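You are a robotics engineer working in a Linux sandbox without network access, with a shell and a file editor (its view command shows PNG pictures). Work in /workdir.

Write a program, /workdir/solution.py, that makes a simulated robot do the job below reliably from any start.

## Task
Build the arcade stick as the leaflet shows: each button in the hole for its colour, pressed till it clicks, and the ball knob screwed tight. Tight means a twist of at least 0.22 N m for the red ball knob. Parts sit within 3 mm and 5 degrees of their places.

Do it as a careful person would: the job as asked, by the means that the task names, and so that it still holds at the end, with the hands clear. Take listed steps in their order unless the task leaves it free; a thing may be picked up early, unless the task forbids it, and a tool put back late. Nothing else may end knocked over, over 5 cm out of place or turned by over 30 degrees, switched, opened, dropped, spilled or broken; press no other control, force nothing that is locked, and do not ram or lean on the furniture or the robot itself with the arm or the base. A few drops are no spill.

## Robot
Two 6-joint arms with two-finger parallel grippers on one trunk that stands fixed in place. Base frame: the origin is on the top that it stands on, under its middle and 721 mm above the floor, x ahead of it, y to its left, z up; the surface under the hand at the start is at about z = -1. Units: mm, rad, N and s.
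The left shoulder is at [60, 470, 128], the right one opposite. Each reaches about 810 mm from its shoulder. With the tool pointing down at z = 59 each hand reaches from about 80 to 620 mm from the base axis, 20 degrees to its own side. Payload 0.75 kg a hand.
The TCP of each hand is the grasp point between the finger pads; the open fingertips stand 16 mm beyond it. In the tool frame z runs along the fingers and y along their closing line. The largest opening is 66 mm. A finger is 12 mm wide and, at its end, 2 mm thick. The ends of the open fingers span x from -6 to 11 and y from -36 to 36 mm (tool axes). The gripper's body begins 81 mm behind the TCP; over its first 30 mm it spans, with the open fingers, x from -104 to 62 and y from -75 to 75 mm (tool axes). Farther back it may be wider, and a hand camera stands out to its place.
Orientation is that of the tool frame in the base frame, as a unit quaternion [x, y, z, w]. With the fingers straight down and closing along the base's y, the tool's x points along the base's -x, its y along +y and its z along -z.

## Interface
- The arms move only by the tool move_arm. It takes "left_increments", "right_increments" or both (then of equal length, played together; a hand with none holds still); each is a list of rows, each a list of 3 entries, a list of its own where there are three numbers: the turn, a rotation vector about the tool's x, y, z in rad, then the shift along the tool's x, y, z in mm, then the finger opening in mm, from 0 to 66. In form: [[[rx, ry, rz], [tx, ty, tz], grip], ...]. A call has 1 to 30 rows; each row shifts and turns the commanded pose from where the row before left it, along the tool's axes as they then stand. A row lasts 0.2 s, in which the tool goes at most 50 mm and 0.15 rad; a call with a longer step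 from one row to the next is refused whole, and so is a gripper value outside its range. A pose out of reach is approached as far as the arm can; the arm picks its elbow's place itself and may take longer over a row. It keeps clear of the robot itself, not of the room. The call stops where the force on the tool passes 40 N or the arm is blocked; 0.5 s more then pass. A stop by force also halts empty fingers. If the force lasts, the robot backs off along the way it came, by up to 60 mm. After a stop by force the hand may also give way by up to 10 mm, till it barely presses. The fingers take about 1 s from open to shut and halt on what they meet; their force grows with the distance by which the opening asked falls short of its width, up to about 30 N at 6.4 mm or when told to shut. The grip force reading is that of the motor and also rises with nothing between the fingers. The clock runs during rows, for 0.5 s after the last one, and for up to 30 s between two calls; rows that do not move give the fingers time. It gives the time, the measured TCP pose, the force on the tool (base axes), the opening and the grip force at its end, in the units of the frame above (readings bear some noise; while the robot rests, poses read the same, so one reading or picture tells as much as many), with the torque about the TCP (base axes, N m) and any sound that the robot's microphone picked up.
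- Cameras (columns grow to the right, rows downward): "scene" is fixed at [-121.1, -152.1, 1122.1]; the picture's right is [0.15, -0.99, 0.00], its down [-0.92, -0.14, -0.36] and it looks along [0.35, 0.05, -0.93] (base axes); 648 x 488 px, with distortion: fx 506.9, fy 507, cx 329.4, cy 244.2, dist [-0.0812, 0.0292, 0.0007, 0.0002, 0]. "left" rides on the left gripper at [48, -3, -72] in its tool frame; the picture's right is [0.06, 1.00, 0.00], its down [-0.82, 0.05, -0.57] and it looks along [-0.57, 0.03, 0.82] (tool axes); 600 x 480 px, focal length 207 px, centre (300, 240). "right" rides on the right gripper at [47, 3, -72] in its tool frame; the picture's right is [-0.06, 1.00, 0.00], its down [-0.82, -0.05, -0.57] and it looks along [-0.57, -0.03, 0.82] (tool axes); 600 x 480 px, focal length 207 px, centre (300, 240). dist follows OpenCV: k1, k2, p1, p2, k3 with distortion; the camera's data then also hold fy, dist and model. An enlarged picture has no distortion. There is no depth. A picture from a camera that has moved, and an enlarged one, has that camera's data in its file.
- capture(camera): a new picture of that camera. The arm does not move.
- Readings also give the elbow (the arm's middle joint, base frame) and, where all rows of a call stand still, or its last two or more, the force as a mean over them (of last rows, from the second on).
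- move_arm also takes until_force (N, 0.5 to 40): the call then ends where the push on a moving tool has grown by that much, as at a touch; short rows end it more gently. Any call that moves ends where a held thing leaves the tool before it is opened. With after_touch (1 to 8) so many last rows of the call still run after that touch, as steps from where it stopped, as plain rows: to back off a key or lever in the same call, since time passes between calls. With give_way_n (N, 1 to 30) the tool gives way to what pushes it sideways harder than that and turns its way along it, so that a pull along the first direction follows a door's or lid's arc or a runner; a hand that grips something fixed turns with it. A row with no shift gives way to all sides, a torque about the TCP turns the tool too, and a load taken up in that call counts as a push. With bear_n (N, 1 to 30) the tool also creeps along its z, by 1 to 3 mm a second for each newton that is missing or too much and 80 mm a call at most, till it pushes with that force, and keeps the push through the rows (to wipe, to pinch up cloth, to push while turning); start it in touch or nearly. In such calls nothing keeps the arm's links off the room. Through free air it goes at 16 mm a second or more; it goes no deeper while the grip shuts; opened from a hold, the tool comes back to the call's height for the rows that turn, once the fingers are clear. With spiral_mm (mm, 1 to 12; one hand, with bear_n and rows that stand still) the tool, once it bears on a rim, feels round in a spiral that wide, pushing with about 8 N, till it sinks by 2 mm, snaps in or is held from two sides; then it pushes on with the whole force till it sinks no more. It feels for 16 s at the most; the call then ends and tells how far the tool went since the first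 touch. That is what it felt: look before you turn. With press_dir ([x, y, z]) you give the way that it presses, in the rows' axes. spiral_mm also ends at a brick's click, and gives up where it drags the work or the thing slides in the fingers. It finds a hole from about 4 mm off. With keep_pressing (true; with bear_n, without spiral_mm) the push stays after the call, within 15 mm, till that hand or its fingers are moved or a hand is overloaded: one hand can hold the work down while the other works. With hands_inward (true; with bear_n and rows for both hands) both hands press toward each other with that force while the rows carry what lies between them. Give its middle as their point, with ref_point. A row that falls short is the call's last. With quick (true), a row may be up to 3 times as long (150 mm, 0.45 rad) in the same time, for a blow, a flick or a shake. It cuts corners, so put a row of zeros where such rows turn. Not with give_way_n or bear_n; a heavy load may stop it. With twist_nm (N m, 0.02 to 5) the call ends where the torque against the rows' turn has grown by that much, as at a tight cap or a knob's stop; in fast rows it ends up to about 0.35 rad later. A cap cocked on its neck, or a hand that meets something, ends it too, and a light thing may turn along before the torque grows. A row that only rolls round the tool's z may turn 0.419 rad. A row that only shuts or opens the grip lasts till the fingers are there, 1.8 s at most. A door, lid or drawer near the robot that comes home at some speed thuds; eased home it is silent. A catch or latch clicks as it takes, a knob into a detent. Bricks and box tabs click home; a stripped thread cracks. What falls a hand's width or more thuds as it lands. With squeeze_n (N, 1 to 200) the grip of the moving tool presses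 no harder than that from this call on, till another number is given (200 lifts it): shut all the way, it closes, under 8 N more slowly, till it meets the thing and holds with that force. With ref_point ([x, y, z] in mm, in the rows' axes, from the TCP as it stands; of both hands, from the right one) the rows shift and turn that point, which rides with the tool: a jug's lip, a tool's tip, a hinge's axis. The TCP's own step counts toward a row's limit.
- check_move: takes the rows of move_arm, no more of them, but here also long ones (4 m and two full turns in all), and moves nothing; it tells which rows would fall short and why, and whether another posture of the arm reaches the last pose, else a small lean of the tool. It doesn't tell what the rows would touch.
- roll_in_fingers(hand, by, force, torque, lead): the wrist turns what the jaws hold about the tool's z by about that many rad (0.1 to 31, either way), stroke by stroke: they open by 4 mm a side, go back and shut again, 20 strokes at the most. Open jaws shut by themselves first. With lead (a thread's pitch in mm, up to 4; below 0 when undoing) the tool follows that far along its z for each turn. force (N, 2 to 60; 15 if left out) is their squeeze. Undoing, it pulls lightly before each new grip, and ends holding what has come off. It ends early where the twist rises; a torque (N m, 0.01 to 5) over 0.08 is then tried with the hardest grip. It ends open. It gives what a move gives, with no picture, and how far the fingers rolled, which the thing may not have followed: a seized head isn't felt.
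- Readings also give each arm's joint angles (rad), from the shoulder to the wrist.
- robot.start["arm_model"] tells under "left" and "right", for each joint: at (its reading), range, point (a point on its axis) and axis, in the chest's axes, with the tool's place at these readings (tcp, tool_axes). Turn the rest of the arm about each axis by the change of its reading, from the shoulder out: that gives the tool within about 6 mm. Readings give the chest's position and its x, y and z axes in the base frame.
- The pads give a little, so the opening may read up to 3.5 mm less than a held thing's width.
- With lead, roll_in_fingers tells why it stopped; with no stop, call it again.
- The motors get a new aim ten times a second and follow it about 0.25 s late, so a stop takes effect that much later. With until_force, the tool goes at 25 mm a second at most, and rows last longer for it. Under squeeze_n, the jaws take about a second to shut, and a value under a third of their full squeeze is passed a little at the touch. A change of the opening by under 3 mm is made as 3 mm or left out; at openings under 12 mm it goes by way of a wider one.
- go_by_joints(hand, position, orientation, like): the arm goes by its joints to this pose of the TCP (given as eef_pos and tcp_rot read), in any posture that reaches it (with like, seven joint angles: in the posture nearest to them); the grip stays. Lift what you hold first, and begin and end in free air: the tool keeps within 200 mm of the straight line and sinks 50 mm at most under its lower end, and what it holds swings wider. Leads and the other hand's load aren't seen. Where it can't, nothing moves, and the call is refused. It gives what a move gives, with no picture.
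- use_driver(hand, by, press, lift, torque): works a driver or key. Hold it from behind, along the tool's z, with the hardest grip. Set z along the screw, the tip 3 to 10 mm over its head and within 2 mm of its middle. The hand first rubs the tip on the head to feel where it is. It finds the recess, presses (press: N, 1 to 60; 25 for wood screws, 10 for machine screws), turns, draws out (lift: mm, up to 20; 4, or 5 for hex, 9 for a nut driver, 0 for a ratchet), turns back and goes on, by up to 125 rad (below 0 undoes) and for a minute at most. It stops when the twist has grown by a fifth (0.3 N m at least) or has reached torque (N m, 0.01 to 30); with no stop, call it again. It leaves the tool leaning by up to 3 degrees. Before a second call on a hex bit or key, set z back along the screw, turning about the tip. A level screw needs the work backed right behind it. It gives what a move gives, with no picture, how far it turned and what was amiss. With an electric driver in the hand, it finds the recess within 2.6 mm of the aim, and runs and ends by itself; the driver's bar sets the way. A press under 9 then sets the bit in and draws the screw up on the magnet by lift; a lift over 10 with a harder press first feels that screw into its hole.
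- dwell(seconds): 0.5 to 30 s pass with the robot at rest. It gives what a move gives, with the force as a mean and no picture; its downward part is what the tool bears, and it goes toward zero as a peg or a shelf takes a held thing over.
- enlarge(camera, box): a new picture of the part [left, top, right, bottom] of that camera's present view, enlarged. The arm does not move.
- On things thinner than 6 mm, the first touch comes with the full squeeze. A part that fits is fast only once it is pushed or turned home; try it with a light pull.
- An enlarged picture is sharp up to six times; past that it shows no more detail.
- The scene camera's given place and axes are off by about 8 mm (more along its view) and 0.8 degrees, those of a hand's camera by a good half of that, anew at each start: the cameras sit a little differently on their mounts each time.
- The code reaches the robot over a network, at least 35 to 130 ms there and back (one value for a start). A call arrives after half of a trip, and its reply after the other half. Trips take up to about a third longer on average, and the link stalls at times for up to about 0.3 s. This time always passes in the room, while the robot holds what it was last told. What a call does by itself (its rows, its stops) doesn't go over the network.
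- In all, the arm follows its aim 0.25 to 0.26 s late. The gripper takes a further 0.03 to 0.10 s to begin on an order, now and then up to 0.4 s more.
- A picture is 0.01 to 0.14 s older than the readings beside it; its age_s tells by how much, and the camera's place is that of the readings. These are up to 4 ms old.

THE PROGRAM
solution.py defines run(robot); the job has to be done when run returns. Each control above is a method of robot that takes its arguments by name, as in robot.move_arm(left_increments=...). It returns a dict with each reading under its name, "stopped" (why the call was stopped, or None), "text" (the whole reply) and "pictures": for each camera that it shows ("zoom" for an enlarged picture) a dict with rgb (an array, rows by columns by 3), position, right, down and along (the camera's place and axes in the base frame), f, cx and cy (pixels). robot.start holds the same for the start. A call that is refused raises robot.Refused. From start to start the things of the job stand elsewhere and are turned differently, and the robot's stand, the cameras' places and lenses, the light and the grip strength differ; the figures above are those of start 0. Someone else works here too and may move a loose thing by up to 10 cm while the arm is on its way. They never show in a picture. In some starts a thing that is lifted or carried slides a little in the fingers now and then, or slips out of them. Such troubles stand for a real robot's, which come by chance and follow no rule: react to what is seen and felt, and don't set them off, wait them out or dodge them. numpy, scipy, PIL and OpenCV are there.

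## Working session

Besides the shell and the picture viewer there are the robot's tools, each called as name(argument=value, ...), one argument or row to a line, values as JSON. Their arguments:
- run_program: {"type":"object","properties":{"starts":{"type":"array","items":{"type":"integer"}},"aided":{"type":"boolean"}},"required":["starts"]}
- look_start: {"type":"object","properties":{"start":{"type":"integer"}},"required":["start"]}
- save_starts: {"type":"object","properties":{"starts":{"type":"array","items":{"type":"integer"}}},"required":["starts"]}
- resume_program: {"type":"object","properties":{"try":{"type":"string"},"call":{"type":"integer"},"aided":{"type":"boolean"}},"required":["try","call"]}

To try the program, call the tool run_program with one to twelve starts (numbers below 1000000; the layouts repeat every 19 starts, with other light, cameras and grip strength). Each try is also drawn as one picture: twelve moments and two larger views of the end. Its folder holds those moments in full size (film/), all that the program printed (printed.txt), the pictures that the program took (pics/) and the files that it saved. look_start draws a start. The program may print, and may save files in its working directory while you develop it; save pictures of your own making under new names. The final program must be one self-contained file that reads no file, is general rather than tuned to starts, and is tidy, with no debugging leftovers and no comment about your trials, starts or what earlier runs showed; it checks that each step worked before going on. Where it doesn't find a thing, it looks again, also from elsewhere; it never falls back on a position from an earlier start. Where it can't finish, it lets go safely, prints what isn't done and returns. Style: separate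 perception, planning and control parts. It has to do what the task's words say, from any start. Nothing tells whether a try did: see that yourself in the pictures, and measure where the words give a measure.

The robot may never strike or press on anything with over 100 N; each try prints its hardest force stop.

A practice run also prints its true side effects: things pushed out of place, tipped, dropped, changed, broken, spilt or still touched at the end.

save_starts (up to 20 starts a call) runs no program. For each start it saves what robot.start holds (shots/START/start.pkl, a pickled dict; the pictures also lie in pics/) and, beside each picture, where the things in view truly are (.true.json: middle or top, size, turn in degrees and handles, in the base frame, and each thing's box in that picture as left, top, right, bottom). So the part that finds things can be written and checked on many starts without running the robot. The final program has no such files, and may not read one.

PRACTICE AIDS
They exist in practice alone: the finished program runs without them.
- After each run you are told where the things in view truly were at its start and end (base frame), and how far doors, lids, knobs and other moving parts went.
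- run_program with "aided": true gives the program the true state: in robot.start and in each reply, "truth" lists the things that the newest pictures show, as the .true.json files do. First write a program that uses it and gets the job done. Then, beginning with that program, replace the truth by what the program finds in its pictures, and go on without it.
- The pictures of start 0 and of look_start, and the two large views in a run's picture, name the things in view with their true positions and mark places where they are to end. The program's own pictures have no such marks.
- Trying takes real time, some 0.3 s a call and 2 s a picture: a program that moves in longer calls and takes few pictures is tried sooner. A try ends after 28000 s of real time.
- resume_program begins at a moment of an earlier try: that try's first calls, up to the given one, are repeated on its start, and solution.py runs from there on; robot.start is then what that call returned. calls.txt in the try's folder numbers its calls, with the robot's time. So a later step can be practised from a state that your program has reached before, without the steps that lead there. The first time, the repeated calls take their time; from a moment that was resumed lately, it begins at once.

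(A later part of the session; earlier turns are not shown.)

```bash
cd /workdir/dev && cat src/00_head.py src/10_model.py
```

```text
"""Builds the arcade stick: twelve buttons, wrist rest, dust washer, sleeve and ball knob.

The file has five parts: geometry, the kit and the hand as models, perception, planning
and control; the job at its end ties them together. Units are mm, rad, N and s.
"""
import itertools
from dataclasses import dataclass, field

import cv2
import numpy as np
from scipy.optimize import least_squares
from scipy.spatial import KDTree
from scipy.spatial.transform import Rotation

inverse = np.linalg.inv
norm = np.linalg.norm
UP = np.array([0.0, 0.0, 1.0])


# ======================================================================================
# Geometry
# ======================================================================================

def rotation(vector):
    return cv2.Rodrigues(np.array(vector, float))[0]


def frame(shift=(0, 0, 0), turn=(0, 0, 0)):
    """A 4 x 4 pose from a shift and a rotation vector or matrix."""
    pose = np.eye(4)
    pose[:3, :3] = turn if np.ndim(turn) == 2 else rotation(turn)
    pose[:3, 3] = shift
    return pose


def six(pose):
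    """Shift and rotation vector of a pose."""
    return np.r_[pose[:3, 3], Rotation.from_matrix(pose[:3, :3]).as_rotvec()]


def carry(pose, points):
    return np.asarray(points, float) @ pose[:3, :3].T + pose[:3, 3]


def raised(pose, height):
    return frame(height * UP) @ pose


def at_height(pose, height):
    return raised(pose, height - pose[2, 3])


def unit(vectors):
    return vectors / (norm(vectors, axis=-1, keepdims=True) + 1e-12)


def wrapped(angle):
    return (angle + np.pi) % (2 * np.pi) - np.pi


def bearing(vector):
    return np.arctan2(vector[1], vector[0])


def spokes(count):
    """Level unit vectors all round."""
    angles = np.linspace(0, 2 * np.pi, count, endpoint=False)
    return np.c_[np.cos(angles), np.sin(angles), 0 * angles]


def tilt(pose):
    return np.arccos(np.clip(pose[2, 2], -1, 1))


def toppling(pose):
    """The shortest turn from the vertical to a pose's z axis, as a rotation vector."""
    return tilt(pose) * unit(np.cross(UP, pose[:3, 2]))


def yaw(pose):
    """A pose's turn about the vertical once it is stood upright."""
    return bearing(rotation(-toppling(pose)) @ pose[:3, 0])


def upright(pose):
    return frame(pose[:3, 3], yaw(pose) * UP)


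def apart(first, second):
    """Level distance between two poses."""
    return norm(first[:2, 3] - second[:2, 3])


def between(first, second, share):
    turn = six(inverse(first) @ second)[3:]
    return frame(first[:3, 3] + share * (second[:3, 3] - first[:3, 3]),
                 first[:3, :3] @ rotation(share * turn))


def pointing_down(position, heading, lean=0.0):
    """A tool pose; the camera looks along the heading, and a lean swings the fingers that way."""
    turn = rotation(heading * UP) @ rotation([0, -lean, 0]) @ np.diag([-1.0, 1.0, -1.0])
    return frame(position, turn)


class Chain:
    """Kinematics of one arm."""

    JOINTS = [0, 1, 3, 4, 5, 6]

    def __init__(self, model, chest):
        self.home = np.array(model["at"])[self.JOINTS]
        self.limits = np.array(model["range"])[self.JOINTS]
        self.points = np.array(model["point"])[self.JOINTS] + chest
        self.axes = unit(np.array(model["axis"])[self.JOINTS])
        self.tool = frame(np.array(model["tcp"]) + chest,
                          Rotation.from_matrix(np.array(model["tool_axes"]).T).as_matrix())
        self.shoulder = self.points[1]

    def solve(self, joints):
        """The tool's pose and the Jacobian at these joint angles."""
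        link, axes, points = np.eye(4), np.empty((6, 3)), np.empty((6, 3))
        for i, (axis, point) in enumerate(zip(self.axes, self.points)):
            axes[i], points[i] = link[:3, :3] @ axis, carry(link, point)
            turn = rotation(axis * (joints[i] - self.home[i]))
            link = link @ frame(point - turn @ point, turn)
        tool = link @ self.tool
        return tool, np.vstack([np.cross(axes, tool[:3, 3] - points).T, axes.T])

    def pose_at(self, joints):
        return self.solve(joints)[0]

    def joints_for(self, goal, guess):
        """Joint angles for a tool pose, elbow up and inside the limits, or None."""
        low, high = self.limits[:, 0] + 0.08, self.limits[:, 1] - 0.08
        low[2], low[4] = 0.25, 0.2
        joints = np.array(guess, float)
        for _ in range(25):
            tool, jacobian = self.solve(joints)
            error = np.r_[goal[:3, 3] - tool[:3, 3], six(goal @ inverse(tool))[3:]]
            if norm(error[:3]) < 0.005 and norm(error[3:]) < 2e-5:
                return joints
            step = np.linalg.solve(jacobian, error)
            joints = np.clip(joints + step / max(1.0, abs(step).max() / 0.5), low, high)
        return None


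# ======================================================================================
# Models of the kit and of the hand
# ======================================================================================
# The kit is drawn here at its nominal size; its true size is measured at each start.

DARK = np.array([-1.0, -1.0, -1.0]) / 3
SMALL_HOLES = [(u, 74) for u in (-12, 28, 68, 108)]
LARGE_HOLES = [(u, v - row) for row in (0, 44)
               for u, v in ((-18, 14), (24, 26), (66, 26), (108, 20))]
HOLES = [(place, 11.75) for place in SMALL_HOLES] + [(place, 14.75) for place in LARGE_HOLES]
PLATE_HALF = (145.0, 100.0)
PLATE_CORNERS = np.array([(1, -1, 0), (1, 1, 0), (-1, 1, 0), (-1, -1, 0)]) * (*PLATE_HALF, 0)
PLATE_THICKNESS = 4.8
CASE_HEIGHT = 48.0
BOARD_THICKNESS = 8.0
SHAFT = (-92, 0)
SHAFT_HEIGHT = 45.0
PINS = [(-5, -76), (95, -76)]
PIN_HEIGHT = 11.0
ARROWS = [carry(frame((*SHAFT, 0), k * np.pi / 4 * UP), [(29, -5.5, 0), (38.8, 0, 0), (29, 5.5, 0)])
          for k in range(8)]

# One finger in the tool frame, y counted outward from its pad, as its camera sees it.
FINGER_OUTLINE = np.array([(16.4, 19.6, -24), (8.7, 1.9, 16), (8.7, 0, 16), (-1.1, 0, 16),
                           (-16.1, 4, -24), (-35, 8, -70), (-60, 200, -70), (21, 200, -38),
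                           (21, 40, -38)])
FINGER_END = [(8.7, 0, 16), (-1.1, 0, 16)]
BODY_CORNERS = list(itertools.product((-104, 62), (-75, 75), (-81,)))
WRIST_OUTLINE = list(itertools.product((-34, 34), np.linspace(-75, 75, 7), (-96,)))
FINGERTIP = np.array([3.8, 0.0, 16.0])
WIDEST = 66.0


@dataclass
class Edges:
    """Points on outlines, their tangents, the way out, and the colour that falls going out."""

    points: np.ndarray
    tangents: np.ndarray
    outward: np.ndarray
    tint: np.ndarray

    @classmethod
    def of(cls, *columns):
        return cls(*(np.array(column, float).reshape(-1, 3)
                     for column in np.broadcast_arrays(*columns)))

    @classmethod
    def joined(cls, pieces):
        return cls(*(np.vstack(column) for column in zip(*(vars(p).values() for p in pieces))))

    @classmethod
    def line(cls, start, end, outward, tint, count, trim=0.04):
        shares = np.linspace(trim, 1 - trim, count)[:, None]
        return cls.of(start + shares * (end - start), end - start, outward, tint)

    @classmethod
    def bore(cls, centre, radius, eye, depth=None):
        """The dark opening of a hole. Its far side has an edge only under a wall of known depth."""
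        outward = spokes(32)
        points = centre + radius * outward
        far = ((eye - points) * outward).sum(1) < 0
        points[far, 2] -= depth or 0
        edges = cls.of(points, np.cross(UP, outward), outward, DARK)
        return edges.only(~far) if depth is None else edges

    def only(self, chosen):
        return Edges(*(column[chosen] for column in vars(self).values()))


def finger_outlines(opening):
    return [(FINGER_OUTLINE + (0, opening / 2, 0)) * (1, side, 1) for side in (-1, 1)]


class FingerShape:
    """Both fingers, in the tool frame."""

    @staticmethod
    def edges(eye, view):
        pieces = []
        for side, corners in zip((-1, 1), finger_outlines(view.opening)):
            pieces += [Edges.line(corners[0], corners[1], (1, 0, 0), DARK, 30, 0.07),
                       Edges.line(corners[2], corners[3], (0, -side, 1), DARK, 12, 0.15),
                       Edges.line(corners[3], corners[4], (0, -side, 0), DARK, 30)]
        return Edges.joined(pieces)


class CaseShape:
    """The top plate with the buttons in it; its frame lies in the middle of the upper face."""

    def __init__(self, scale, buttons=()):
        self.scale, self.buttons = scale, buttons

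    def edges(self, eye, view):
        depth = PLATE_THICKNESS * self.scale
        pieces = [Edges.bore(np.r_[place, 0] * self.scale, radius * self.scale, eye, depth)
                  for place, radius in HOLES[len(self.buttons):]]
        for step in self.buttons:
            foot = np.r_[step.place, step.seat]
            if step.kind.colour != "white" and unit(eye - foot)[2] > 0.6:
                edges = step.kind.shape.edges(eye - foot, view)
                edges.points += foot
                pieces.append(edges.only(np.flatnonzero(edges.points[:, 2] > -0.1)[::2]))
        for corners in np.array(ARROWS) * self.scale:
            for start, end in zip(corners, np.roll(corners, -1, 0)):
                pieces.append(Edges.line(start, end, np.cross(end - start, UP), -DARK, 4, 0.27))
        corners = PLATE_CORNERS * self.scale
        for start, end in zip(corners, np.roll(corners, -1, 0)):
            outward = np.cross(end - start, UP)
            drop = depth * UP * ((eye - start) @ outward > 0)
            pieces.append(Edges.line(start - drop, end - drop, outward, -DARK, 40))
        return Edges.joined(pieces)


class RoundShape:
    """A turned part, given by (radius, height) from its foot up.

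    bore is the radius of a hole in its top, socket that of a hole in its foot.
    """

    def __init__(self, profile, tint, bore=0.0, socket=0.0):
        self.profile = np.array(profile, float)
        self.tint, self.bore, self.socket = np.array(tint, float), bore, socket
        self.radius, self.height = self.profile.max(0)

    def scaled(self, scale):
        return RoundShape(self.profile * scale, self.tint, self.bore * scale, self.socket * scale)

    def hull(self):
        return np.vstack([r * spokes(24) + z * UP for r, z in self.profile])

    def edges(self, eye, view):
        rings = np.vstack([(0, 0), self.profile, (0, self.height)])
        normals = unit(np.diff(rings, axis=0)[:, ::-1] * (1, -1))
        pieces = [self._rim(rings[i + 1], normals[i], normals[i + 1], eye)
                  for i in range(len(self.profile))]
        pieces += [self._flank(rings[i], rings[i + 1], normals[i], eye, side)
                   for i in range(1, len(self.profile)) for side in (-1, 1)]
        edges = Edges.joined(piece for piece in pieces if piece)
        edges = edges.only(self._against_background(edges.points, eye))
        if self.bore and unit(eye)[2] > 0.5:
            # The hand shades the top face, so the bore stands in for the upper rim.
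            edges = Edges.joined([edges.only(edges.points[:, 2] < self.height - 1),
                                  Edges.bore(self.height * UP, self.bore, eye)])
        if self.socket and unit(eye)[2] < -0.4:
            edges = Edges.joined([edges, Edges.bore(0 * UP, self.socket, eye, 0)])
        return edges

    def _rim(self, ring, below, above, eye):
        radial = spokes(64)
        points, below, above = (r * radial + z * UP for r, z in (ring, below, above))
        turning = ((eye - points) * below).sum(1) * ((eye - points) * above).sum(1) < 0
        return Edges.of(points, np.cross(UP, radial), below + above, self.tint).only(turning)

    def _flank(self, lower, upper, normal, eye, side):
        reach = normal[0] * norm(eye[:2])
        offset = normal[0] * lower[0] - normal[1] * (eye[2] - lower[1])
        if abs(offset) >= abs(reach):
            return None
        angle = bearing(eye) + side * np.arccos(offset / reach)
        radial = np.array([np.cos(angle), np.sin(angle), 0])
        start, end, outward = (r * radial + z * UP for r, z in (lower, upper, normal))
        count = round(norm(np.cross(end - start, unit(eye - start))) / 1.2)
        return Edges.line(start, end, outward, self.tint, count, 0.5 / max(count, 1))

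    def _against_background(self, points, eye):
        rays = points[:, None] + np.arange(-40, 40, 0.8)[:, None] * unit(eye - points)[:, None]
        solid = np.interp(rays[..., 2], self.profile[:, 1], self.profile[:, 0])
        inside = ((norm(rays[..., :2], axis=-1) < solid - 0.1)
                  & (abs(rays[..., 2] - self.height / 2) < self.height / 2 - 0.1))
        return ~inside.any(1)


class BarShape:
    """The wrist rest: a bar along x with two holes."""

    def __init__(self, size, tint, spacing, bore):
        self.size, self.tint = np.array(size, float), np.array(tint, float)
        self.spacing, self.bore = spacing, bore
        self.radius, self.height = self.size[1] / 2, self.size[2]

    def scaled(self, scale):
        return BarShape(self.size * scale, self.tint, self.spacing * scale, self.bore * scale)

    def hull(self):
        return np.array(list(itertools.product((-0.5, 0.5), (-0.5, 0.5), (0, 1)))) * self.size

    def edges(self, eye, view):
        middle = self.height / 2 * UP
        faces = np.vstack([np.eye(3), -np.eye(3)])
        facing = ((eye - middle - faces * self.size / 2) * faces).sum(1) > 0
        pieces = [self._hole(np.array([side * self.spacing / 2, 0, self.height]), eye,
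                             held=view.opening < self.size[1] + 1) for side in (-1, 1)]
        for front, back in itertools.product(faces[facing], faces[~facing]):
            half = np.cross(front, back) * self.size / 2
            centre = middle + (front + back) * self.size / 2
            pieces.append(Edges.line(centre - half, centre + half, front + back, self.tint,
                                     int(norm(half) / 1.5)))
        return Edges.joined(pieces)

    def _hole(self, centre, eye, held):
        """A hole's dark mouth or, seen from straight above, the gap that one looks through."""
        offset = ((eye - centre) * self.height / (eye - centre)[2])[:2]
        if norm(offset) > 1.5 * self.bore:
            return Edges.bore(centre, self.bore, eye, 0)
        gap = Edges.bore(centre, self.bore, eye, self.height)
        gap = gap.only(abs(gap.outward[:, :2] @ offset) > offset @ offset / (2 * self.bore))
        return Edges.of(gap.points, gap.tangents, -gap.outward, DARK) if held else gap


# Colours are in linear light, in units of the plate's grey. The tint is a mix of the channels
# that is higher on the part than round it; the rule tells the part's pixels.
COLOURS = {
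    "red": ((0.5, -1.5, 0), lambda r, g, b: (r > 5 * g) & (r > 4 * b) & (r > 0.15)),
    "green": ((-1, 1, -0.5), lambda r, g, b: (g > 2 * r) & (g > 2 * b) & (g > 0.08)),
    "blue": ((-1, -0.3, 1), lambda r, g, b: (b > 3 * r) & (b > 2 * g) & (b > 0.1)),
    "yellow": ((0.3, 0.5, -1.8), lambda r, g, b: (g > 8 * b) & (g > 0.4 * r) & (r > 0.9 * g)
               & (r > 0.4)),
    "white": ((-0.3, 0, 1), lambda r, g, b: (r < 1.8 * b) & (b < 1.5 * r) & (b > 0.55)),
    "black": (DARK, lambda r, g, b: np.maximum(np.maximum(r, g), b) < 0.2),
    "brown": ((1, -3, 0.8), lambda r, g, b: (0.19 * r + 0.44 * b > 0.56 * g) & (r > 1.35 * g)
              & (r < 5 * g) & (r > 0.12)),
}


@dataclass(eq=False)
class Kind:
    """A sort of part. Heights count from its foot."""

    name: str
    role: str
    colour: str
    shape: object
    side: str           # the arm on whose board it comes
    waist: float        # where the pads take it
    tips: float         # where the fingertips then are
    stand: float = 0.0  # how high it is held over its board


@dataclass(eq=False)
class Step:
    """A step of the leaflet. Heights are those of the part's foot over the plate."""

    kind: Kind
    place: np.ndarray
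    entry: float
    seat: float


def button_profile(radius):
    return [(radius - 2.4, 0), (radius - 0.5, 3.1), (radius - 0.5, 20), (radius + 1.8, 20),
            (radius + 1.8, 27.6), (radius + 0.6, 28.7), (radius - 2.6, 28.7), (radius - 2.6, 31.2),
            (radius - 6.5, 32.6), (2, 33.2)]


def ball_profile(radius, middle):
    angles = np.linspace(np.arccos(middle / radius), np.pi - 0.1, 18)
    return np.c_[radius * np.sin(angles), middle - radius * np.cos(angles)]


def leaflet(scale):
    """The leaflet's steps in their order, for a kit of this size."""
    kinds = {}

    def step(name, role, colour, shape, side, heights, place, entry, seat):
        kind = Kind(name, role, colour, shape.scaled(scale), side, *np.multiply(heights, scale))
        return Step(kinds.setdefault(name, kind), np.multiply(place, scale), entry * scale,
                    seat * scale)

    def turned(profile, colour, bore=0.0, socket=0.0):
        return RoundShape(profile, COLOURS[colour][0], bore, socket)

    small = ("white", "black", "black", "white")
    large = ("red", "yellow", "blue", "green", "blue", "green", "red", "yellow")
    rows = (("small", 12, "left", small, SMALL_HOLES), ("large", 15, "right", large, LARGE_HOLES))
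    steps = [step(f"{size} {colour} button", "button", colour,
                  turned(button_profile(radius), colour), side, (24, 17.5), place, 0, -20)
             for size, radius, side, colours, places in rows
             for colour, place in zip(colours, places)]
    return steps + [
        step("wrist rest", "rest", "brown", BarShape((140, 30, 16), COLOURS["brown"][0], 100, 4.5),
             "left", (11, 5.5), np.mean(PINS, 0), PIN_HEIGHT, 0),
        step("dust washer", "washer", "black", turned([(19, 0), (19, 4)], "black"),
             "left", (2, -4, 7), SHAFT, SHAFT_HEIGHT, 0),
        step("shaft sleeve", "sleeve", "white",
             turned([(6.9, 0), (7.5, 0.6), (7.5, 29.8), (6.9, 30.4)], "white", 4.9),
             "left", (24, 17), SHAFT, SHAFT_HEIGHT, 4),
        step("ball knob", "ball", "red", turned(ball_profile(17.5, 15), "red", socket=3.4),
             "left", (15, 8.5), SHAFT, SHAFT_HEIGHT, 34.4)]
```

```bash
cd /workdir/dev && cat src/20_percept.py | head -330
```

```text
# ======================================================================================
# Perception
# ======================================================================================

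FREE = (30, 30, 30, 0.3, 0.3, 0.3)
TUMBLED = 0.12  # a part that tilts more than this does not stand on its foot
NO_EDGES = (np.empty((0, 3)), np.empty((0, 4)), np.empty(0), 0)


def camera_pose(picture):
    axes = np.c_[picture["right"], picture["down"], picture["along"]]
    return frame(picture["position"], Rotation.from_matrix(axes).as_matrix())


class View:
    """A hand camera's picture in linear light, with what the arm read when it was taken."""

    def __init__(self, picture, pose, joints, opening, balance):
        self.light = ((picture["rgb"] / 255.0) ** 2.2 * balance).astype(np.float32)
        self.focal = picture["f"]
        self.centre = np.array([picture["cx"], picture["cy"]]) - 0.5
        self.pose, self.joints, self.opening = pose, joints, opening
        self.clear = np.zeros(self.light.shape[:2], np.uint8)
        self.clear[3:-3, 3:-3] = 1
        self.floor = -np.inf  # nothing shows below this height

    def pixels(self, points):
        local = carry(inverse(self.pose), points)
        return self.centre + self.focal * local[..., :2] / np.maximum(local[..., 2:], 1.0)

    def on_level(self, pixels, height):
        """Where the rays through these pixels meet a level plane."""
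        rays = np.c_[(pixels - self.centre) / self.focal, np.ones(len(pixels))]
        rays = rays @ self.pose[:3, :3].T
        return self.pose[:3, 3] + rays * (height - self.pose[2, 3]) / rays[:, 2:]

    def hide(self, points, convex=True):
        """Marks what lies behind the outline of these points as not seen."""
        outline = np.clip(self.pixels(points), -5000, 5000).round().astype(np.int32)
        outline = cv2.convexHull(outline) if convex else outline
        self.clear = self.clear.copy()
        cv2.fillPoly(self.clear, [outline], 0)
        cv2.polylines(self.clear, [outline], True, 0, 3 + int(self.focal / 100))


def sample(image, pixels):
    """Reads an image at a two-dimensional array of pixels."""
    pixels = np.clip(pixels, -5000, 5000).astype(np.float32)
    return cv2.remap(image, pixels, None, cv2.INTER_LINEAR, borderMode=cv2.BORDER_REPLICATE)


@dataclass
class Fit:
    """A pose from matching a shape's outline, with how many of its points showed and fitted."""

    pose: np.ndarray
    shown: int
    matched: int
    information: np.ndarray

    @property
    def support(self):
        return self.matched / max(self.shown, 1)


def find_edges(view, shape, pose, reach):
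    """Looks across each outline point for its edge in the picture, up to reach mm away.

    Gives the points (shape's frame), the planes through the camera in which their edges lie,
    the size of a pixel at them, and the number of points in sight.
    """
    to_camera = inverse(view.pose) @ pose
    eye = inverse(to_camera)[:3, 3]
    edges = shape.edges(eye, view)
    if not len(edges.points):
        return NO_EDGES
    depth = carry(to_camera, edges.points)[:, 2]
    pixels = view.pixels(carry(pose, edges.points))
    shown = ((depth > 15) & (sample(view.clear, pixels[None])[0] > 0)
             & (carry(pose, edges.points)[:, 2] > view.floor))
    if not shown.any():
        return NO_EDGES
    edges, pixels, grain = edges.only(shown), pixels[shown], depth[shown] / view.focal

    normals = np.cross(edges.tangents, edges.points - eye)
    normals *= np.sign((normals * edges.outward).sum(1, keepdims=True))
    across = unit((normals @ to_camera[:3, :3].T)[:, :2])
    along = across[:, ::-1] * (1, -1)
    span = np.maximum(reach / grain, 1.5)[:, None]
    width = int(min(span.max(), 80) + 3)
    steps = np.arange(-width, width + 0.1, 0.5)
    probes = pixels[:, None] + steps[:, None] * across[:, None]
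    colours = sum(sample(view.light, probes + k * along[:, None]) for k in (-1, 0, 1)) / 3
    # A wide search on a coloured part goes by hue, so as not to end on an edge of its shading.
    by_hue = (edges.tint.max(1) > 0) & (edges.tint.sum(1) < 0) & (span[:, 0] > 7)
    colours[by_hue] /= colours[by_hue].mean(-1, keepdims=True) + 0.1
    likeness = (colours * edges.tint[:, None]).sum(-1)
    fall = cv2.filter2D(likeness, -1, np.array([[0.5, 1, 1, 0, -1, -1, -0.5]]) / 2.5)
    contrast = fall / (cv2.blur(colours.mean(-1), (7, 1)) + 0.04)

    peaks = (fall >= np.roll(fall, 1, 1)) & (fall > np.roll(fall, -1, 1)) & (contrast > 0.12)
    peaks &= (abs(steps) <= np.minimum(span, width - 1)) & (sample(view.clear, probes) > 0)
    merit = peaks * np.sqrt(abs(fall * contrast)) * np.exp(-0.5 * (steps / span) ** 2)
    rows = np.flatnonzero(merit.any(1))
    best = merit[rows].argmax(1)
    before, top, after = (fall[rows, best + k] for k in (-1, 0, 1))
    shift = steps[best] + 0.25 * (before - after) / (before - 2 * top + after)

    found = (pixels[rows] + shift[:, None] * across[rows] - view.centre) / view.focal
    planes = unit(np.c_[across[rows], -(across[rows] * found).sum(1)]) @ view.pose[:3, :3].T
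    return edges.points[rows], np.c_[planes, -planes @ view.pose[:3, 3]], grain[rows], shown.sum()


def fit_outline(views, shape, guess, doubt, reaches=(4, 2, 1), pivot=(0, 0, 0)):
    """Moves a shape onto its edges in the views.

    doubt gives the guess's uncertainty along and about the shape's own axes, at the pivot.
    """
    origin, back = guess @ frame(pivot), frame(-np.array(pivot, float))
    prior = np.diag(1 / np.maximum(doubt, 1e-6) ** 2)
    pose, information, shown, matched = origin, prior, 0, 0
    for reach in reaches:
        found = [find_edges(view, shape, pose @ back, reach) for view in views]
        points, planes, grain = (np.concatenate([f[k] for f in found]) for k in range(3))
        shown, points = sum(f[3] for f in found), carry(back, points)
        noise = np.hypot(0.3 * grain, 0.1)
        for slack in (reach / 2, reach / 4, reach / 8, reach / 8):
            normals = planes[:, :3] @ pose[:3, :3]
            gaps = (carry(pose, points) * planes[:, :3]).sum(1) + planes[:, 3]
            weights = 1 / (3 * noise) ** 2 / (1 + gaps ** 2 / (noise ** 2 + slack ** 2)) ** 1.5
            jacobian = np.c_[normals, np.cross(points, normals)]
            information = (jacobian.T * weights) @ jacobian + prior
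            step = -np.linalg.solve(information, jacobian.T @ (weights * gaps)
                                    + prior @ six(inverse(origin) @ pose))
            pose = pose @ frame(step[:3], step[3:])
            matched = int((abs(gaps) < 2.5 * noise).sum())
    return Fit(pose @ back, shown, matched, information)


def top_view(view, height, step, slant=0.8):
    """The picture laid flat on a level plane: each cell's place, colour and visibility."""
    xs, ys = np.meshgrid(np.arange(-40, 620, step), np.arange(-560, 560, step))
    places = np.dstack([xs, ys, np.full(xs.shape, height)])
    pixels = view.pixels(places)
    steep = unit(view.pose[:3, 3] - places)[..., 2] > np.cos(slant)
    return places, sample(view.light, pixels), (sample(view.clear, pixels) > 0) & steep


def spots(mask, places, least, most):
    """Middles of the compact patches whose area in square mm lies between two bounds."""
    step = places[0, 1, 0] - places[0, 0, 0]
    _, _, stats, middles = cv2.connectedComponentsWithStats(mask.astype(np.uint8))
    area = stats[:, 4] * step ** 2
    good = (area > least) & (area < most) & (stats[:, 4] > 0.3 * stats[:, 2:4].max(1) ** 2)
    return (middles[good] * step + places[0, 0, :2]) @ (1, 1j)


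def case_guesses(view, height, scale, leeway):
    """Matches dark spots to the holes and bright ones to the arrows round the shaft.

    Gives, best first, the matched places on the case and where they lie on the plane.
    """
    places, colours, seen = top_view(view, height, 1.5, 1.05)
    bright, pale = colours.max(-1), colours.min(-1)
    around = cv2.morphologyEx(bright, cv2.MORPH_CLOSE, np.ones((29, 29)))
    beneath = cv2.morphologyEx(pale, cv2.MORPH_OPEN, np.ones((11, 11)))
    found = [spots(seen & (bright < 0.15 * around), places, 140, 1100),
             spots(seen & (pale > 1.6 * beneath + 0.02), places, 15, 130)]
    drawn = [np.array([place for place, _ in HOLES]) @ (scale, scale * 1j),
             np.mean(ARROWS, 1)[:, :2] @ (scale, scale * 1j)]
    pairs = [[(4, 6), (8, 10), (5, 7), (9, 11), (4, 9), (6, 11), (0, 5), (3, 6)],
             [(k, (k + 3) % 8) for k in range(8)]]
    maps = [(p, (q - p) / (model[j] - model[i]), model[i])
            for marks, model, chosen in zip(found, drawn, pairs) for i, j in chosen
            for p, q in itertools.permutations(marks, 2)
            if abs(abs(q - p) / abs(model[j] - model[i]) - 1) < leeway]
    model, marks = np.concatenate(drawn), np.concatenate(found)
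    unlike = np.not_equal.outer(np.arange(len(model)) < len(HOLES),
                                np.arange(len(marks)) < len(found[0]))
    guesses = {}
    for origin, turn, anchor in maps:
        misses = abs((origin + turn * (model - anchor))[:, None] - marks) + 100 * unlike
        allowed = 3 + leeway / 4 * abs(model - anchor)
        hit = misses.min(1) < allowed
        if hit.sum() >= 5:
            nearest = misses.argmin(1)[hit]
            merit = (1 - 0.5 * misses.min(1) / allowed)[hit].sum()
            guesses[hit.tobytes(), nearest.tobytes()] = (merit, model[hit], marks[nearest])
    return [guess[1:] for guess in sorted(guesses.values(), key=lambda guess: -guess[0])]


def find_case_freely(view):
    """The nominal case in a view whose own pose is only roughly known, or None."""
    fits = []
    for model, marks in case_guesses(view, CASE_HEIGHT - 5, 1.0, 0.28)[:3]:
        pixels = view.pixels(np.c_[marks.real, marks.imag, np.full(len(marks), CASE_HEIGHT - 5)])
        _, turn, shift = cv2.solvePnP(np.c_[model.real, model.imag, np.zeros(len(model))],
                                      (pixels - view.centre) / view.focal, np.eye(3), None,
                                      flags=cv2.SOLVEPNP_SQPNP)
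        guess = view.pose @ frame(shift.ravel(), turn.ravel())
        fits.append(fit_outline([view], CaseShape(1.0), guess, FREE, (8, 8, 4, 2, 1)))
    fits = [fit for fit in fits if fit.matched > 150 and fit.support > 0.6 and tilt(fit.pose) < 0.3]
    return max(fits, key=lambda fit: fit.matched, default=None)


def fit_fingers(views, mount):
    """The tool's pose in the camera's frame, from the fingers at several openings."""
    for view in views:
        view.pose = np.eye(4)
    doubt = (6, 6, 8, 0.02, 0.02, 0.02)
    guesses = [inverse(frame((x, y, 0)) @ mount) for x in (-6, 0, 6) for y in (-5, 5)]
    fits = [fit_outline(views, FingerShape, guess, doubt, (6, 4, 2, 1, 0.5), mount[:3, 3])
            for guess in guesses]
    return max(fits, key=lambda fit: fit.matched)


def plate_balance(view, case):
    """Channel gains that make the plate a neutral grey of brightness 1."""
    us, vs = np.meshgrid(np.linspace(-130, 130, 40), np.linspace(-90, 90, 30))
    pixels = view.pixels(carry(case, np.dstack([us, vs, 0 * us])))
    grey = np.median(sample(view.light, pixels)[sample(view.clear, pixels) > 0], axis=0)
    return 1 / grey


@dataclass
class Calibration:
    offsets: np.ndarray
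    mount: np.ndarray
    case: np.ndarray
    scale: float
    misfit: np.ndarray


def calibrate(chain, fingers, sightings):
    """Finds the joints' zero errors, the camera's mount, and the case's place and size.

    sightings holds joint readings, the nominal case's pose in the camera, and a number that
    changes where the case has been moved.
    """
    units = np.array([1, 1, 1, 1e-3, 1e-3, 1e-3])
    stays = sorted({stay for _, _, stay in sightings})
    starts = {stay: chain.pose_at(joints) @ inverse(fingers.pose) @ seen
              for joints, seen, stay in sightings}
    pivot = frame(inverse(fingers.pose)[:3, 3])
    firmness = np.linalg.cholesky(fingers.information).T * units / 2

    def unpack(x):
        change = x[6:12] * units
        mount = inverse(fingers.pose @ pivot @ frame(change[:3], change[3:]) @ inverse(pivot))
        cases = {stay: frame((*(starts[stay][:2, 3] + own[:2]), CASE_HEIGHT + x[13]),
                             (bearing(starts[stay][:, 0]) + own[2] / 1000) * UP)
                 for stay, own in zip(stays, x[14:].reshape(-1, 3))}
        return x[:6] / 1000, mount, cases, 1 + x[12] / 1000

    def misfits(x):
        offsets, mount, cases, scale = unpack(x)
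        rows = []
        for joints, seen, stay in sightings:
            case = chain.pose_at(joints + offsets) @ mount @ frame(seen[:3, 3] * scale, seen[:3, :3])
            rows.append(six(inverse(cases[stay]) @ case) / (0.3, 0.3, 0.4, 2e-3, 2e-3, 1.5e-3))
        return np.array(rows)

    def residuals(x):
        return np.r_[misfits(x).ravel(), x[:6] / (5, 40, 40, 40, 40, 40), firmness @ x[6:12]]

    x = least_squares(residuals, np.zeros(14 + 3 * len(stays))).x
    x = least_squares(residuals, x, loss="soft_l1", f_scale=2).x
    offsets, mount, cases, scale = unpack(x)
    return Calibration(offsets, mount, cases[stays[-1]], scale, abs(misfits(x)).max(1))


@dataclass(eq=False)
class Item:
    """A part as it was last seen."""

    kind: Kind
    pose: np.ndarray
    merit: float = 1.0
    sure: bool = True  # false for a tumbled part that has been seen from one side only

    @property
    def middle(self):
        return carry(self.pose, self.kind.shape.height / 2 * UP)

    def hull(self):
        return carry(self.pose, self.kind.shape.hull())


@dataclass
class Scene:
    """What is known of the bench."""

    case: np.ndarray
    scale: float
    loose: list = field(default_factory=list)
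    fitted: list = field(default_factory=list)

    @property
    def table(self):
        return self.case[2, 3] - CASE_HEIGHT * self.scale

    @property
    def board(self):
        return self.table + BOARD_THICKNESS * self.scale

    def place_of(self, step, height):
        return self.case @ frame((*step.place, height))

    def assembled(self):
        return [Item(step.kind, self.place_of(step, step.seat)) for step in self.fitted]

    def over_plate(self, point, margin=0.0):
        return (abs(carry(inverse(self.case), point)[:2]) < np.multiply(PLATE_HALF, self.scale)
                + margin).all()

    def floor_under(self, item):
        if self.over_plate(item.middle) and item.middle[2] > self.case[2, 3] - 10:
            return self.case[2, 3]
        return min(item.hull()[:, 2].min(), self.board)

    def mask_plate(self, view, item):
        """Marks in a view what the plate hides of an item that lies in a hole or beside the case."""
        if self.over_plate(item.middle, -10):
            view.floor = self.case[2, 3] - 3
        elif item.middle[2] < self.case[2, 3] - 10:
            view.hide(carry(self.case, PLATE_CORNERS * self.scale))

    def openings(self):
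```

```bash
cd /workdir/dev && cat src/20_percept.py | tail -n +331
```

```text
        """Outlines of the plate's holes."""
        return [carry(self.case, ((*place, 0) + radius * spokes(24)) * self.scale)
                for place, radius in HOLES]


def coloured(colour, light):
    return COLOURS[colour][1](*np.moveaxis(light, -1, 0))


def judged(views, kind, fit):
    """A fit as an item; its merit tells how well outline and colour agree with the pictures."""
    item, inside, length = Item(kind, fit.pose), [], 0
    for view in views:
        outline = kind.shape.edges(carry(inverse(fit.pose), view.pose[:3, 3]), view).points
        if len(outline):
            rays = carry(fit.pose, outline) - item.middle
            pixels = view.pixels(item.middle + np.array([0.45, 0.65, 0.85])[:, None, None] * rays)
            matches = coloured(kind.colour, sample(view.light, pixels))
            inside += list(matches[sample(view.clear, pixels) > 0])
            length += len(outline)
    support = fit.matched / max(fit.shown, 0.6 * length, 1)
    item.merit = support * min(1.0, sum(inside) / (0.6 * len(inside) + 1))
    return item


def colour_spots(view, kind, height):
    """Pixels at which a patch of this kind's colour and width stands out."""
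    step = 2.0
    places, colours, seen = top_view(view, height, step)
    width = kind.shape.radius / step
    mask = (coloured(kind.colour, colours) & seen).astype(np.float32)
    likeness = colours @ kind.shape.tint if kind.colour == "white" else mask
    stands_out = (cv2.GaussianBlur(likeness, None, 0.55 * width)
                  - cv2.GaussianBlur(likeness, None, 1.3 * width))
    peaks = stands_out == cv2.dilate(stands_out, np.ones((int(width) * 2 - 1,) * 2))
    peaks &= (stands_out > 0.07) & (cv2.GaussianBlur(mask, None, 0.5 * width) > 0.35)
    return view.pixels(places[peaks][np.argsort(-stands_out[peaks])[:12]])


def fit_resting(view, kind, guess, reaches=(8, 4, 2, 1)):
    """Fits a part that rests on something, so that it can only shift and turn about the vertical."""
    upward = abs(guess[2, :3])
    turns = 0.3 * upward * ((1, 1, 1) if kind.role == "rest" else (1, 1, 0))
    doubt = np.r_[15 - 13.5 * upward, turns]
    return judged([view], kind, fit_outline([view], kind.shape, guess, doubt, reaches,
                                            kind.shape.height / 2 * UP))


def bar_guesses(view, scene, kind, floor):
    """Poses of the wrist rest at which it covers the most of its colour."""
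    step = 2.0
    places, colours, seen = top_view(view, floor + kind.shape.height * 0.7, step)
    around = cv2.morphologyEx(colours[..., 1], cv2.MORPH_CLOSE, np.ones((25, 25)))
    mask = (coloured(kind.colour, colours) & seen & (colours[..., 1] < 0.6 * around)).astype(np.float32)
    offsets = np.dstack(np.meshgrid(*[np.arange(-40, 41) * step] * 2))
    guesses = []
    for angle in np.linspace(0, np.pi, 30, endpoint=False):
        outside = (abs(offsets @ rotation(angle * UP)[:2, :2]) - kind.shape.size[:2] / 2).max(-1)
        stencil = (outside < 0) - 0.5 * ((outside > 3) & (outside < 10))
        cover = cv2.filter2D(mask, -1, stencil / (outside < 0).sum())
        place = places.reshape(-1, 3)[cover.argmax()]
        guesses.append((cover.max(), frame((*place[:2], floor), angle * UP)))
    return [pose for cover, pose in sorted(guesses, key=lambda g: -g[0])[:3]
            if cover > 0.25 and scene.over_plate(pose[:3, 3]) == (floor > scene.board)]


def floors_under(view, scene, kind, pixel):
    """The heights of what a part seen at a pixel may lie on."""
    plate = scene.case[2, 3]
    on_plate = scene.over_plate(view.on_level(pixel[None], plate + kind.shape.height / 2)[0])
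    return [plate] if on_plate else [scene.board, scene.table]


def seeds_for(view, scene, kind, in_holes=False):
    """Pixels at which loose parts of a kind may be."""
    bare = view.clear
    for outline in [item.hull() for item in scene.assembled()] + ([] if in_holes else scene.openings()):
        view.hide(outline)
    pixels = colour_spots(view, kind, scene.board + 20)
    view.clear = bare
    return pixels


def find_standing(view, scene, kind):
    """The loose parts of a kind that stand on their feet in the view."""
    if kind.role == "rest":
        guesses = [guess for floor in (scene.board, scene.table, scene.case[2, 3])
                   for guess in bar_guesses(view, scene, kind, floor)]
    else:
        guesses = [frame(view.on_level(pixel[None], floor + lift + height)[0] - height * UP)
                   for pixel in seeds_for(view, scene, kind)
                   for floor in floors_under(view, scene, kind, pixel)
                   for lift in {0, kind.stand} for height in np.multiply((0.5, 0.9), kind.shape.height)]
    return [item for item in (fit_resting(view, kind, guess) for guess in guesses) if item.merit > 0.6]


def attitudes(kind, middle):
    """Poses of a turned part round its middle: upright, cocked, on its side and on its top."""
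    turns = [0 * UP] + [angle * axis for angle in (0.6, 1.45, 2.4) for axis in spokes(8)]
    return [frame(middle, turn) @ frame(-kind.shape.height / 2 * UP) for turn in turns]


def fit_tumbled(views, kind, guesses):
    """The best fit of a part that may lie in any attitude."""
    pivot = kind.shape.height / 2 * UP
    doubt = (8, 8, 8, 0.4, 0.4, 0.4 * (kind.role == "rest"))
    rough = sorted((fit_outline(views, kind.shape, guess, doubt, (8, 4, 2), pivot)
                    for guess in guesses), key=lambda fit: -fit.matched * fit.support)
    items = [judged(views, kind, fit_outline(views, kind.shape, fit.pose, doubt, (4, 2, 1, 0.6), pivot))
             for fit in rough[:6]]
    item = max(items, key=lambda item: item.merit)
    if kind.role in ("washer", "sleeve") and item.pose[2, 2] < 0:
        item.pose = item.pose @ frame(2 * pivot, (np.pi, 0, 0))
    return item


def find_tumbled(view, scene, kind, standing):
    """Rough sightings of parts of a kind in any attitude, apart from those plainly standing."""
    if kind.role == "rest":
        trials = [bar_guesses(view, scene, kind, floor)
                  for floor in (scene.board, scene.case[2, 3] + 5, scene.case[2, 3] + 13)]
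    else:
        trials = [attitudes(kind, view.on_level(
            pixel[None], floors_under(view, scene, kind, pixel)[0] + 8)[0])
            for pixel in seeds_for(view, scene, kind, in_holes=kind.colour != "black")[:6]]
    plain = [item for item in standing if item.merit > 0.85]
    items = [fit_tumbled([view], kind, guesses) for guesses in trials if guesses
             and not any(overlap(Item(kind, guesses[0]), other) for other in plain)]
    return [Item(kind, item.pose, item.merit, sure=False) for item in items if item.merit > 0.5]


def overlap(first, second):
    return (norm(first.middle - second.middle)
            < 0.85 * (first.kind.shape.radius + second.kind.shape.radius))


def distinct(items):
    """Of items that would take up the same room, the likeliest."""
    def likelihood(item):
        at_home = (item.pose[1, 3] > 0) == (item.kind.side == "left")
        return item.merit + 0.15 * at_home + 0.1 * item.sure

    kept = []
    for item in sorted(items, key=likelihood, reverse=True):
        if not any(overlap(item, other) for other in kept):
            kept.append(item)
    return kept


def ball_attitude(views, ball):
    """The ball's pose, turned so that its flat and its socket agree best with the views.

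    A ball that shows neither is taken to stand on its flat.
    """
    kind, waist = ball.kind, ball.kind.waist * UP
    level = frame(carry(ball.pose, waist) - waist)
    turns = np.vstack([angle * spokes(60) for angle in np.linspace(0, np.pi, 31)])
    flats = Rotation.from_rotvec(turns).apply(-UP)
    votes = 4.0 * (norm(turns, axis=1) == 0)
    for view in views:
        centre = carry(fit_outline([view], kind.shape, level, (3, 3, 3, 0, 0, 0)).pose, waist)
        sight = unit(view.pose[:3, 3] - centre)
        rim = unit(spokes(72) - np.outer(spokes(72) @ sight, sight))
        pixels = view.pixels(centre + (kind.shape.radius - 0.8) * rim)[None]
        bare = np.where(coloured(kind.colour, sample(view.light, pixels)), -0.5, 1)
        votes += (flats @ rim.T > 0.92) @ (bare * sample(view.clear, pixels))[0]
        red = sample(view.light, view.pixels(centre + kind.waist * flats)[None])[0, :, 0]
        votes += (flats @ sight > 0.3) * np.where(red < 0.4 * np.median(red), 12, -6)
    tied = (votes > votes.max() - 0.1) & (norm(turns - turns[votes.argmax()], axis=1) < 0.6)
    return level @ frame(waist, turns[tied].mean(0)) @ frame(-waist)


def refit_tumbled(views, scene, item):
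    """An item as near views from several sides show it, in whatever attitude it lies."""
    kind = item.kind
    for view in views:
        scene.mask_plate(view, item)
    middle = np.maximum(item.middle, (-np.inf, -np.inf, scene.table + kind.shape.height / 2))
    turned = [] if kind.role == "rest" else attitudes(kind, middle)
    seen = fit_tumbled(views, kind, [raised(item.pose, lift) for lift in (0, -10, -20, 10)] + turned)
    if kind.role == "ball":
        seen.pose = ball_attitude(views, seen)
    elif tilt(seen.pose) < TUMBLED:
        seen.pose = frame(seen.middle - kind.shape.height / 2 * UP, yaw(seen.pose) * UP)
    return seen


def refit_loose(view, scene, item):
    """An item as a near view shows it, resting at whichever height suits its apparent size."""
    scene.mask_plate(view, item)
    foot, eye, fits = item.hull()[:, 2].min(), view.pose[:3, 3], []
    floors = {scene.board, scene.board + item.kind.stand, scene.table}
    if scene.floor_under(item) > scene.board:
        floors = {scene.case[2, 3]}
    if min(abs(foot - floor) for floor in floors) > 3:
        floors.add(foot)
    for floor in floors:
        shift = (item.middle - eye) * (floor - foot) / (item.middle - eye)[2]
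        fits += [fit_resting(view, item.kind, guess, (*wide, 2, 1, 0.6))
                 for guess in (frame(shift) @ item.pose, raised(item.pose, shift[2]))
                 for wide in ((8, 4), (3,))]
    return max(fits, key=lambda fit: fit.merit)


def refit_held(view, kind, tool, hold):
    """A part between the fingers: it can slide along them and swing about their closing line."""
    round_all_over = kind.role == "ball"
    turns = (0, 0, 0) if round_all_over else (0.02, 0.12, 0.02 * (kind.role == "rest"))
    swings = (0,) if round_all_over else (0, 0.3, -0.3)
    waist, best = frame(kind.waist * UP), None
    for reach, slide, swing in [(1.2, 0, 0), *itertools.product((4,), (0, 5, 10), swings)]:
        guess = raised(tool @ hold, -slide) @ waist @ frame(turn=(0, swing, 0)) @ inverse(waist)
        item = judged([view], kind, fit_outline([view], kind.shape, guess, (3, 1, 3, *turns),
                                                (reach, min(reach, 2), 1, 0.6), kind.waist * UP))
        if best is None or item.merit > best.merit + 0.05:
            best = item
        if best.merit > 0.88:
            break
    return best


def refit_fitted(view, scene, step):
    """The part of a step, looked for on its way from the entry to its seat."""
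    kind, best, view.floor = step.kind, None, scene.case[2, 3] - 1
    turns = (0.02, 0.03, 0.02) if kind.role == "rest" else (0, 0, 0)
    for height in np.arange(step.seat, step.entry, 5.0):
        item = judged([view], kind, fit_outline([view], kind.shape, scene.place_of(step, height),
                                                (0.7, 0.7, 3, *turns), (3, 1.5, 1, 0.6)))
        if best is None or item.merit > best.merit + 0.15:
            best = item
    return best


def refit_case(view, scene, guess, reaches=(5, 2, 1)):
    """The case as a calibrated camera shows it near a guess, or None."""
    bare, buttons = view.clear, scene.fitted[:len(HOLES)]
    for step in scene.fitted[len(HOLES):]:
        view.hide(Item(step.kind, guess @ frame((*step.place, step.seat))).hull())
    fit = fit_outline([view], CaseShape(scene.scale, buttons), guess,
                      (8, 8, 0.7, 0.003, 0.003, 0.06), reaches)
    view.clear = bare
    doubt = np.sqrt(np.diag(inverse(fit.information)))
    return fit if fit.matched >= 40 and fit.support > 0.55 and doubt[:2].max() < 1 else None


def find_case_again(view, scene):
    """The case anywhere in a calibrated camera's view, or None."""
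    height, fits = scene.case[2, 3], []
    for model, marks in case_guesses(view, height, scene.scale, 0.06)[:12]:
        turn, shift = np.linalg.lstsq(np.c_[model, np.ones(len(model))], marks, rcond=None)[0]
        guess = frame((shift.real, shift.imag, height), np.angle(turn) * UP)
        fits.append(refit_case(view, scene, guess, (8, 4, 2, 1)))
    return max(filter(None, fits), key=lambda fit: fit.matched * fit.support, default=None)
```

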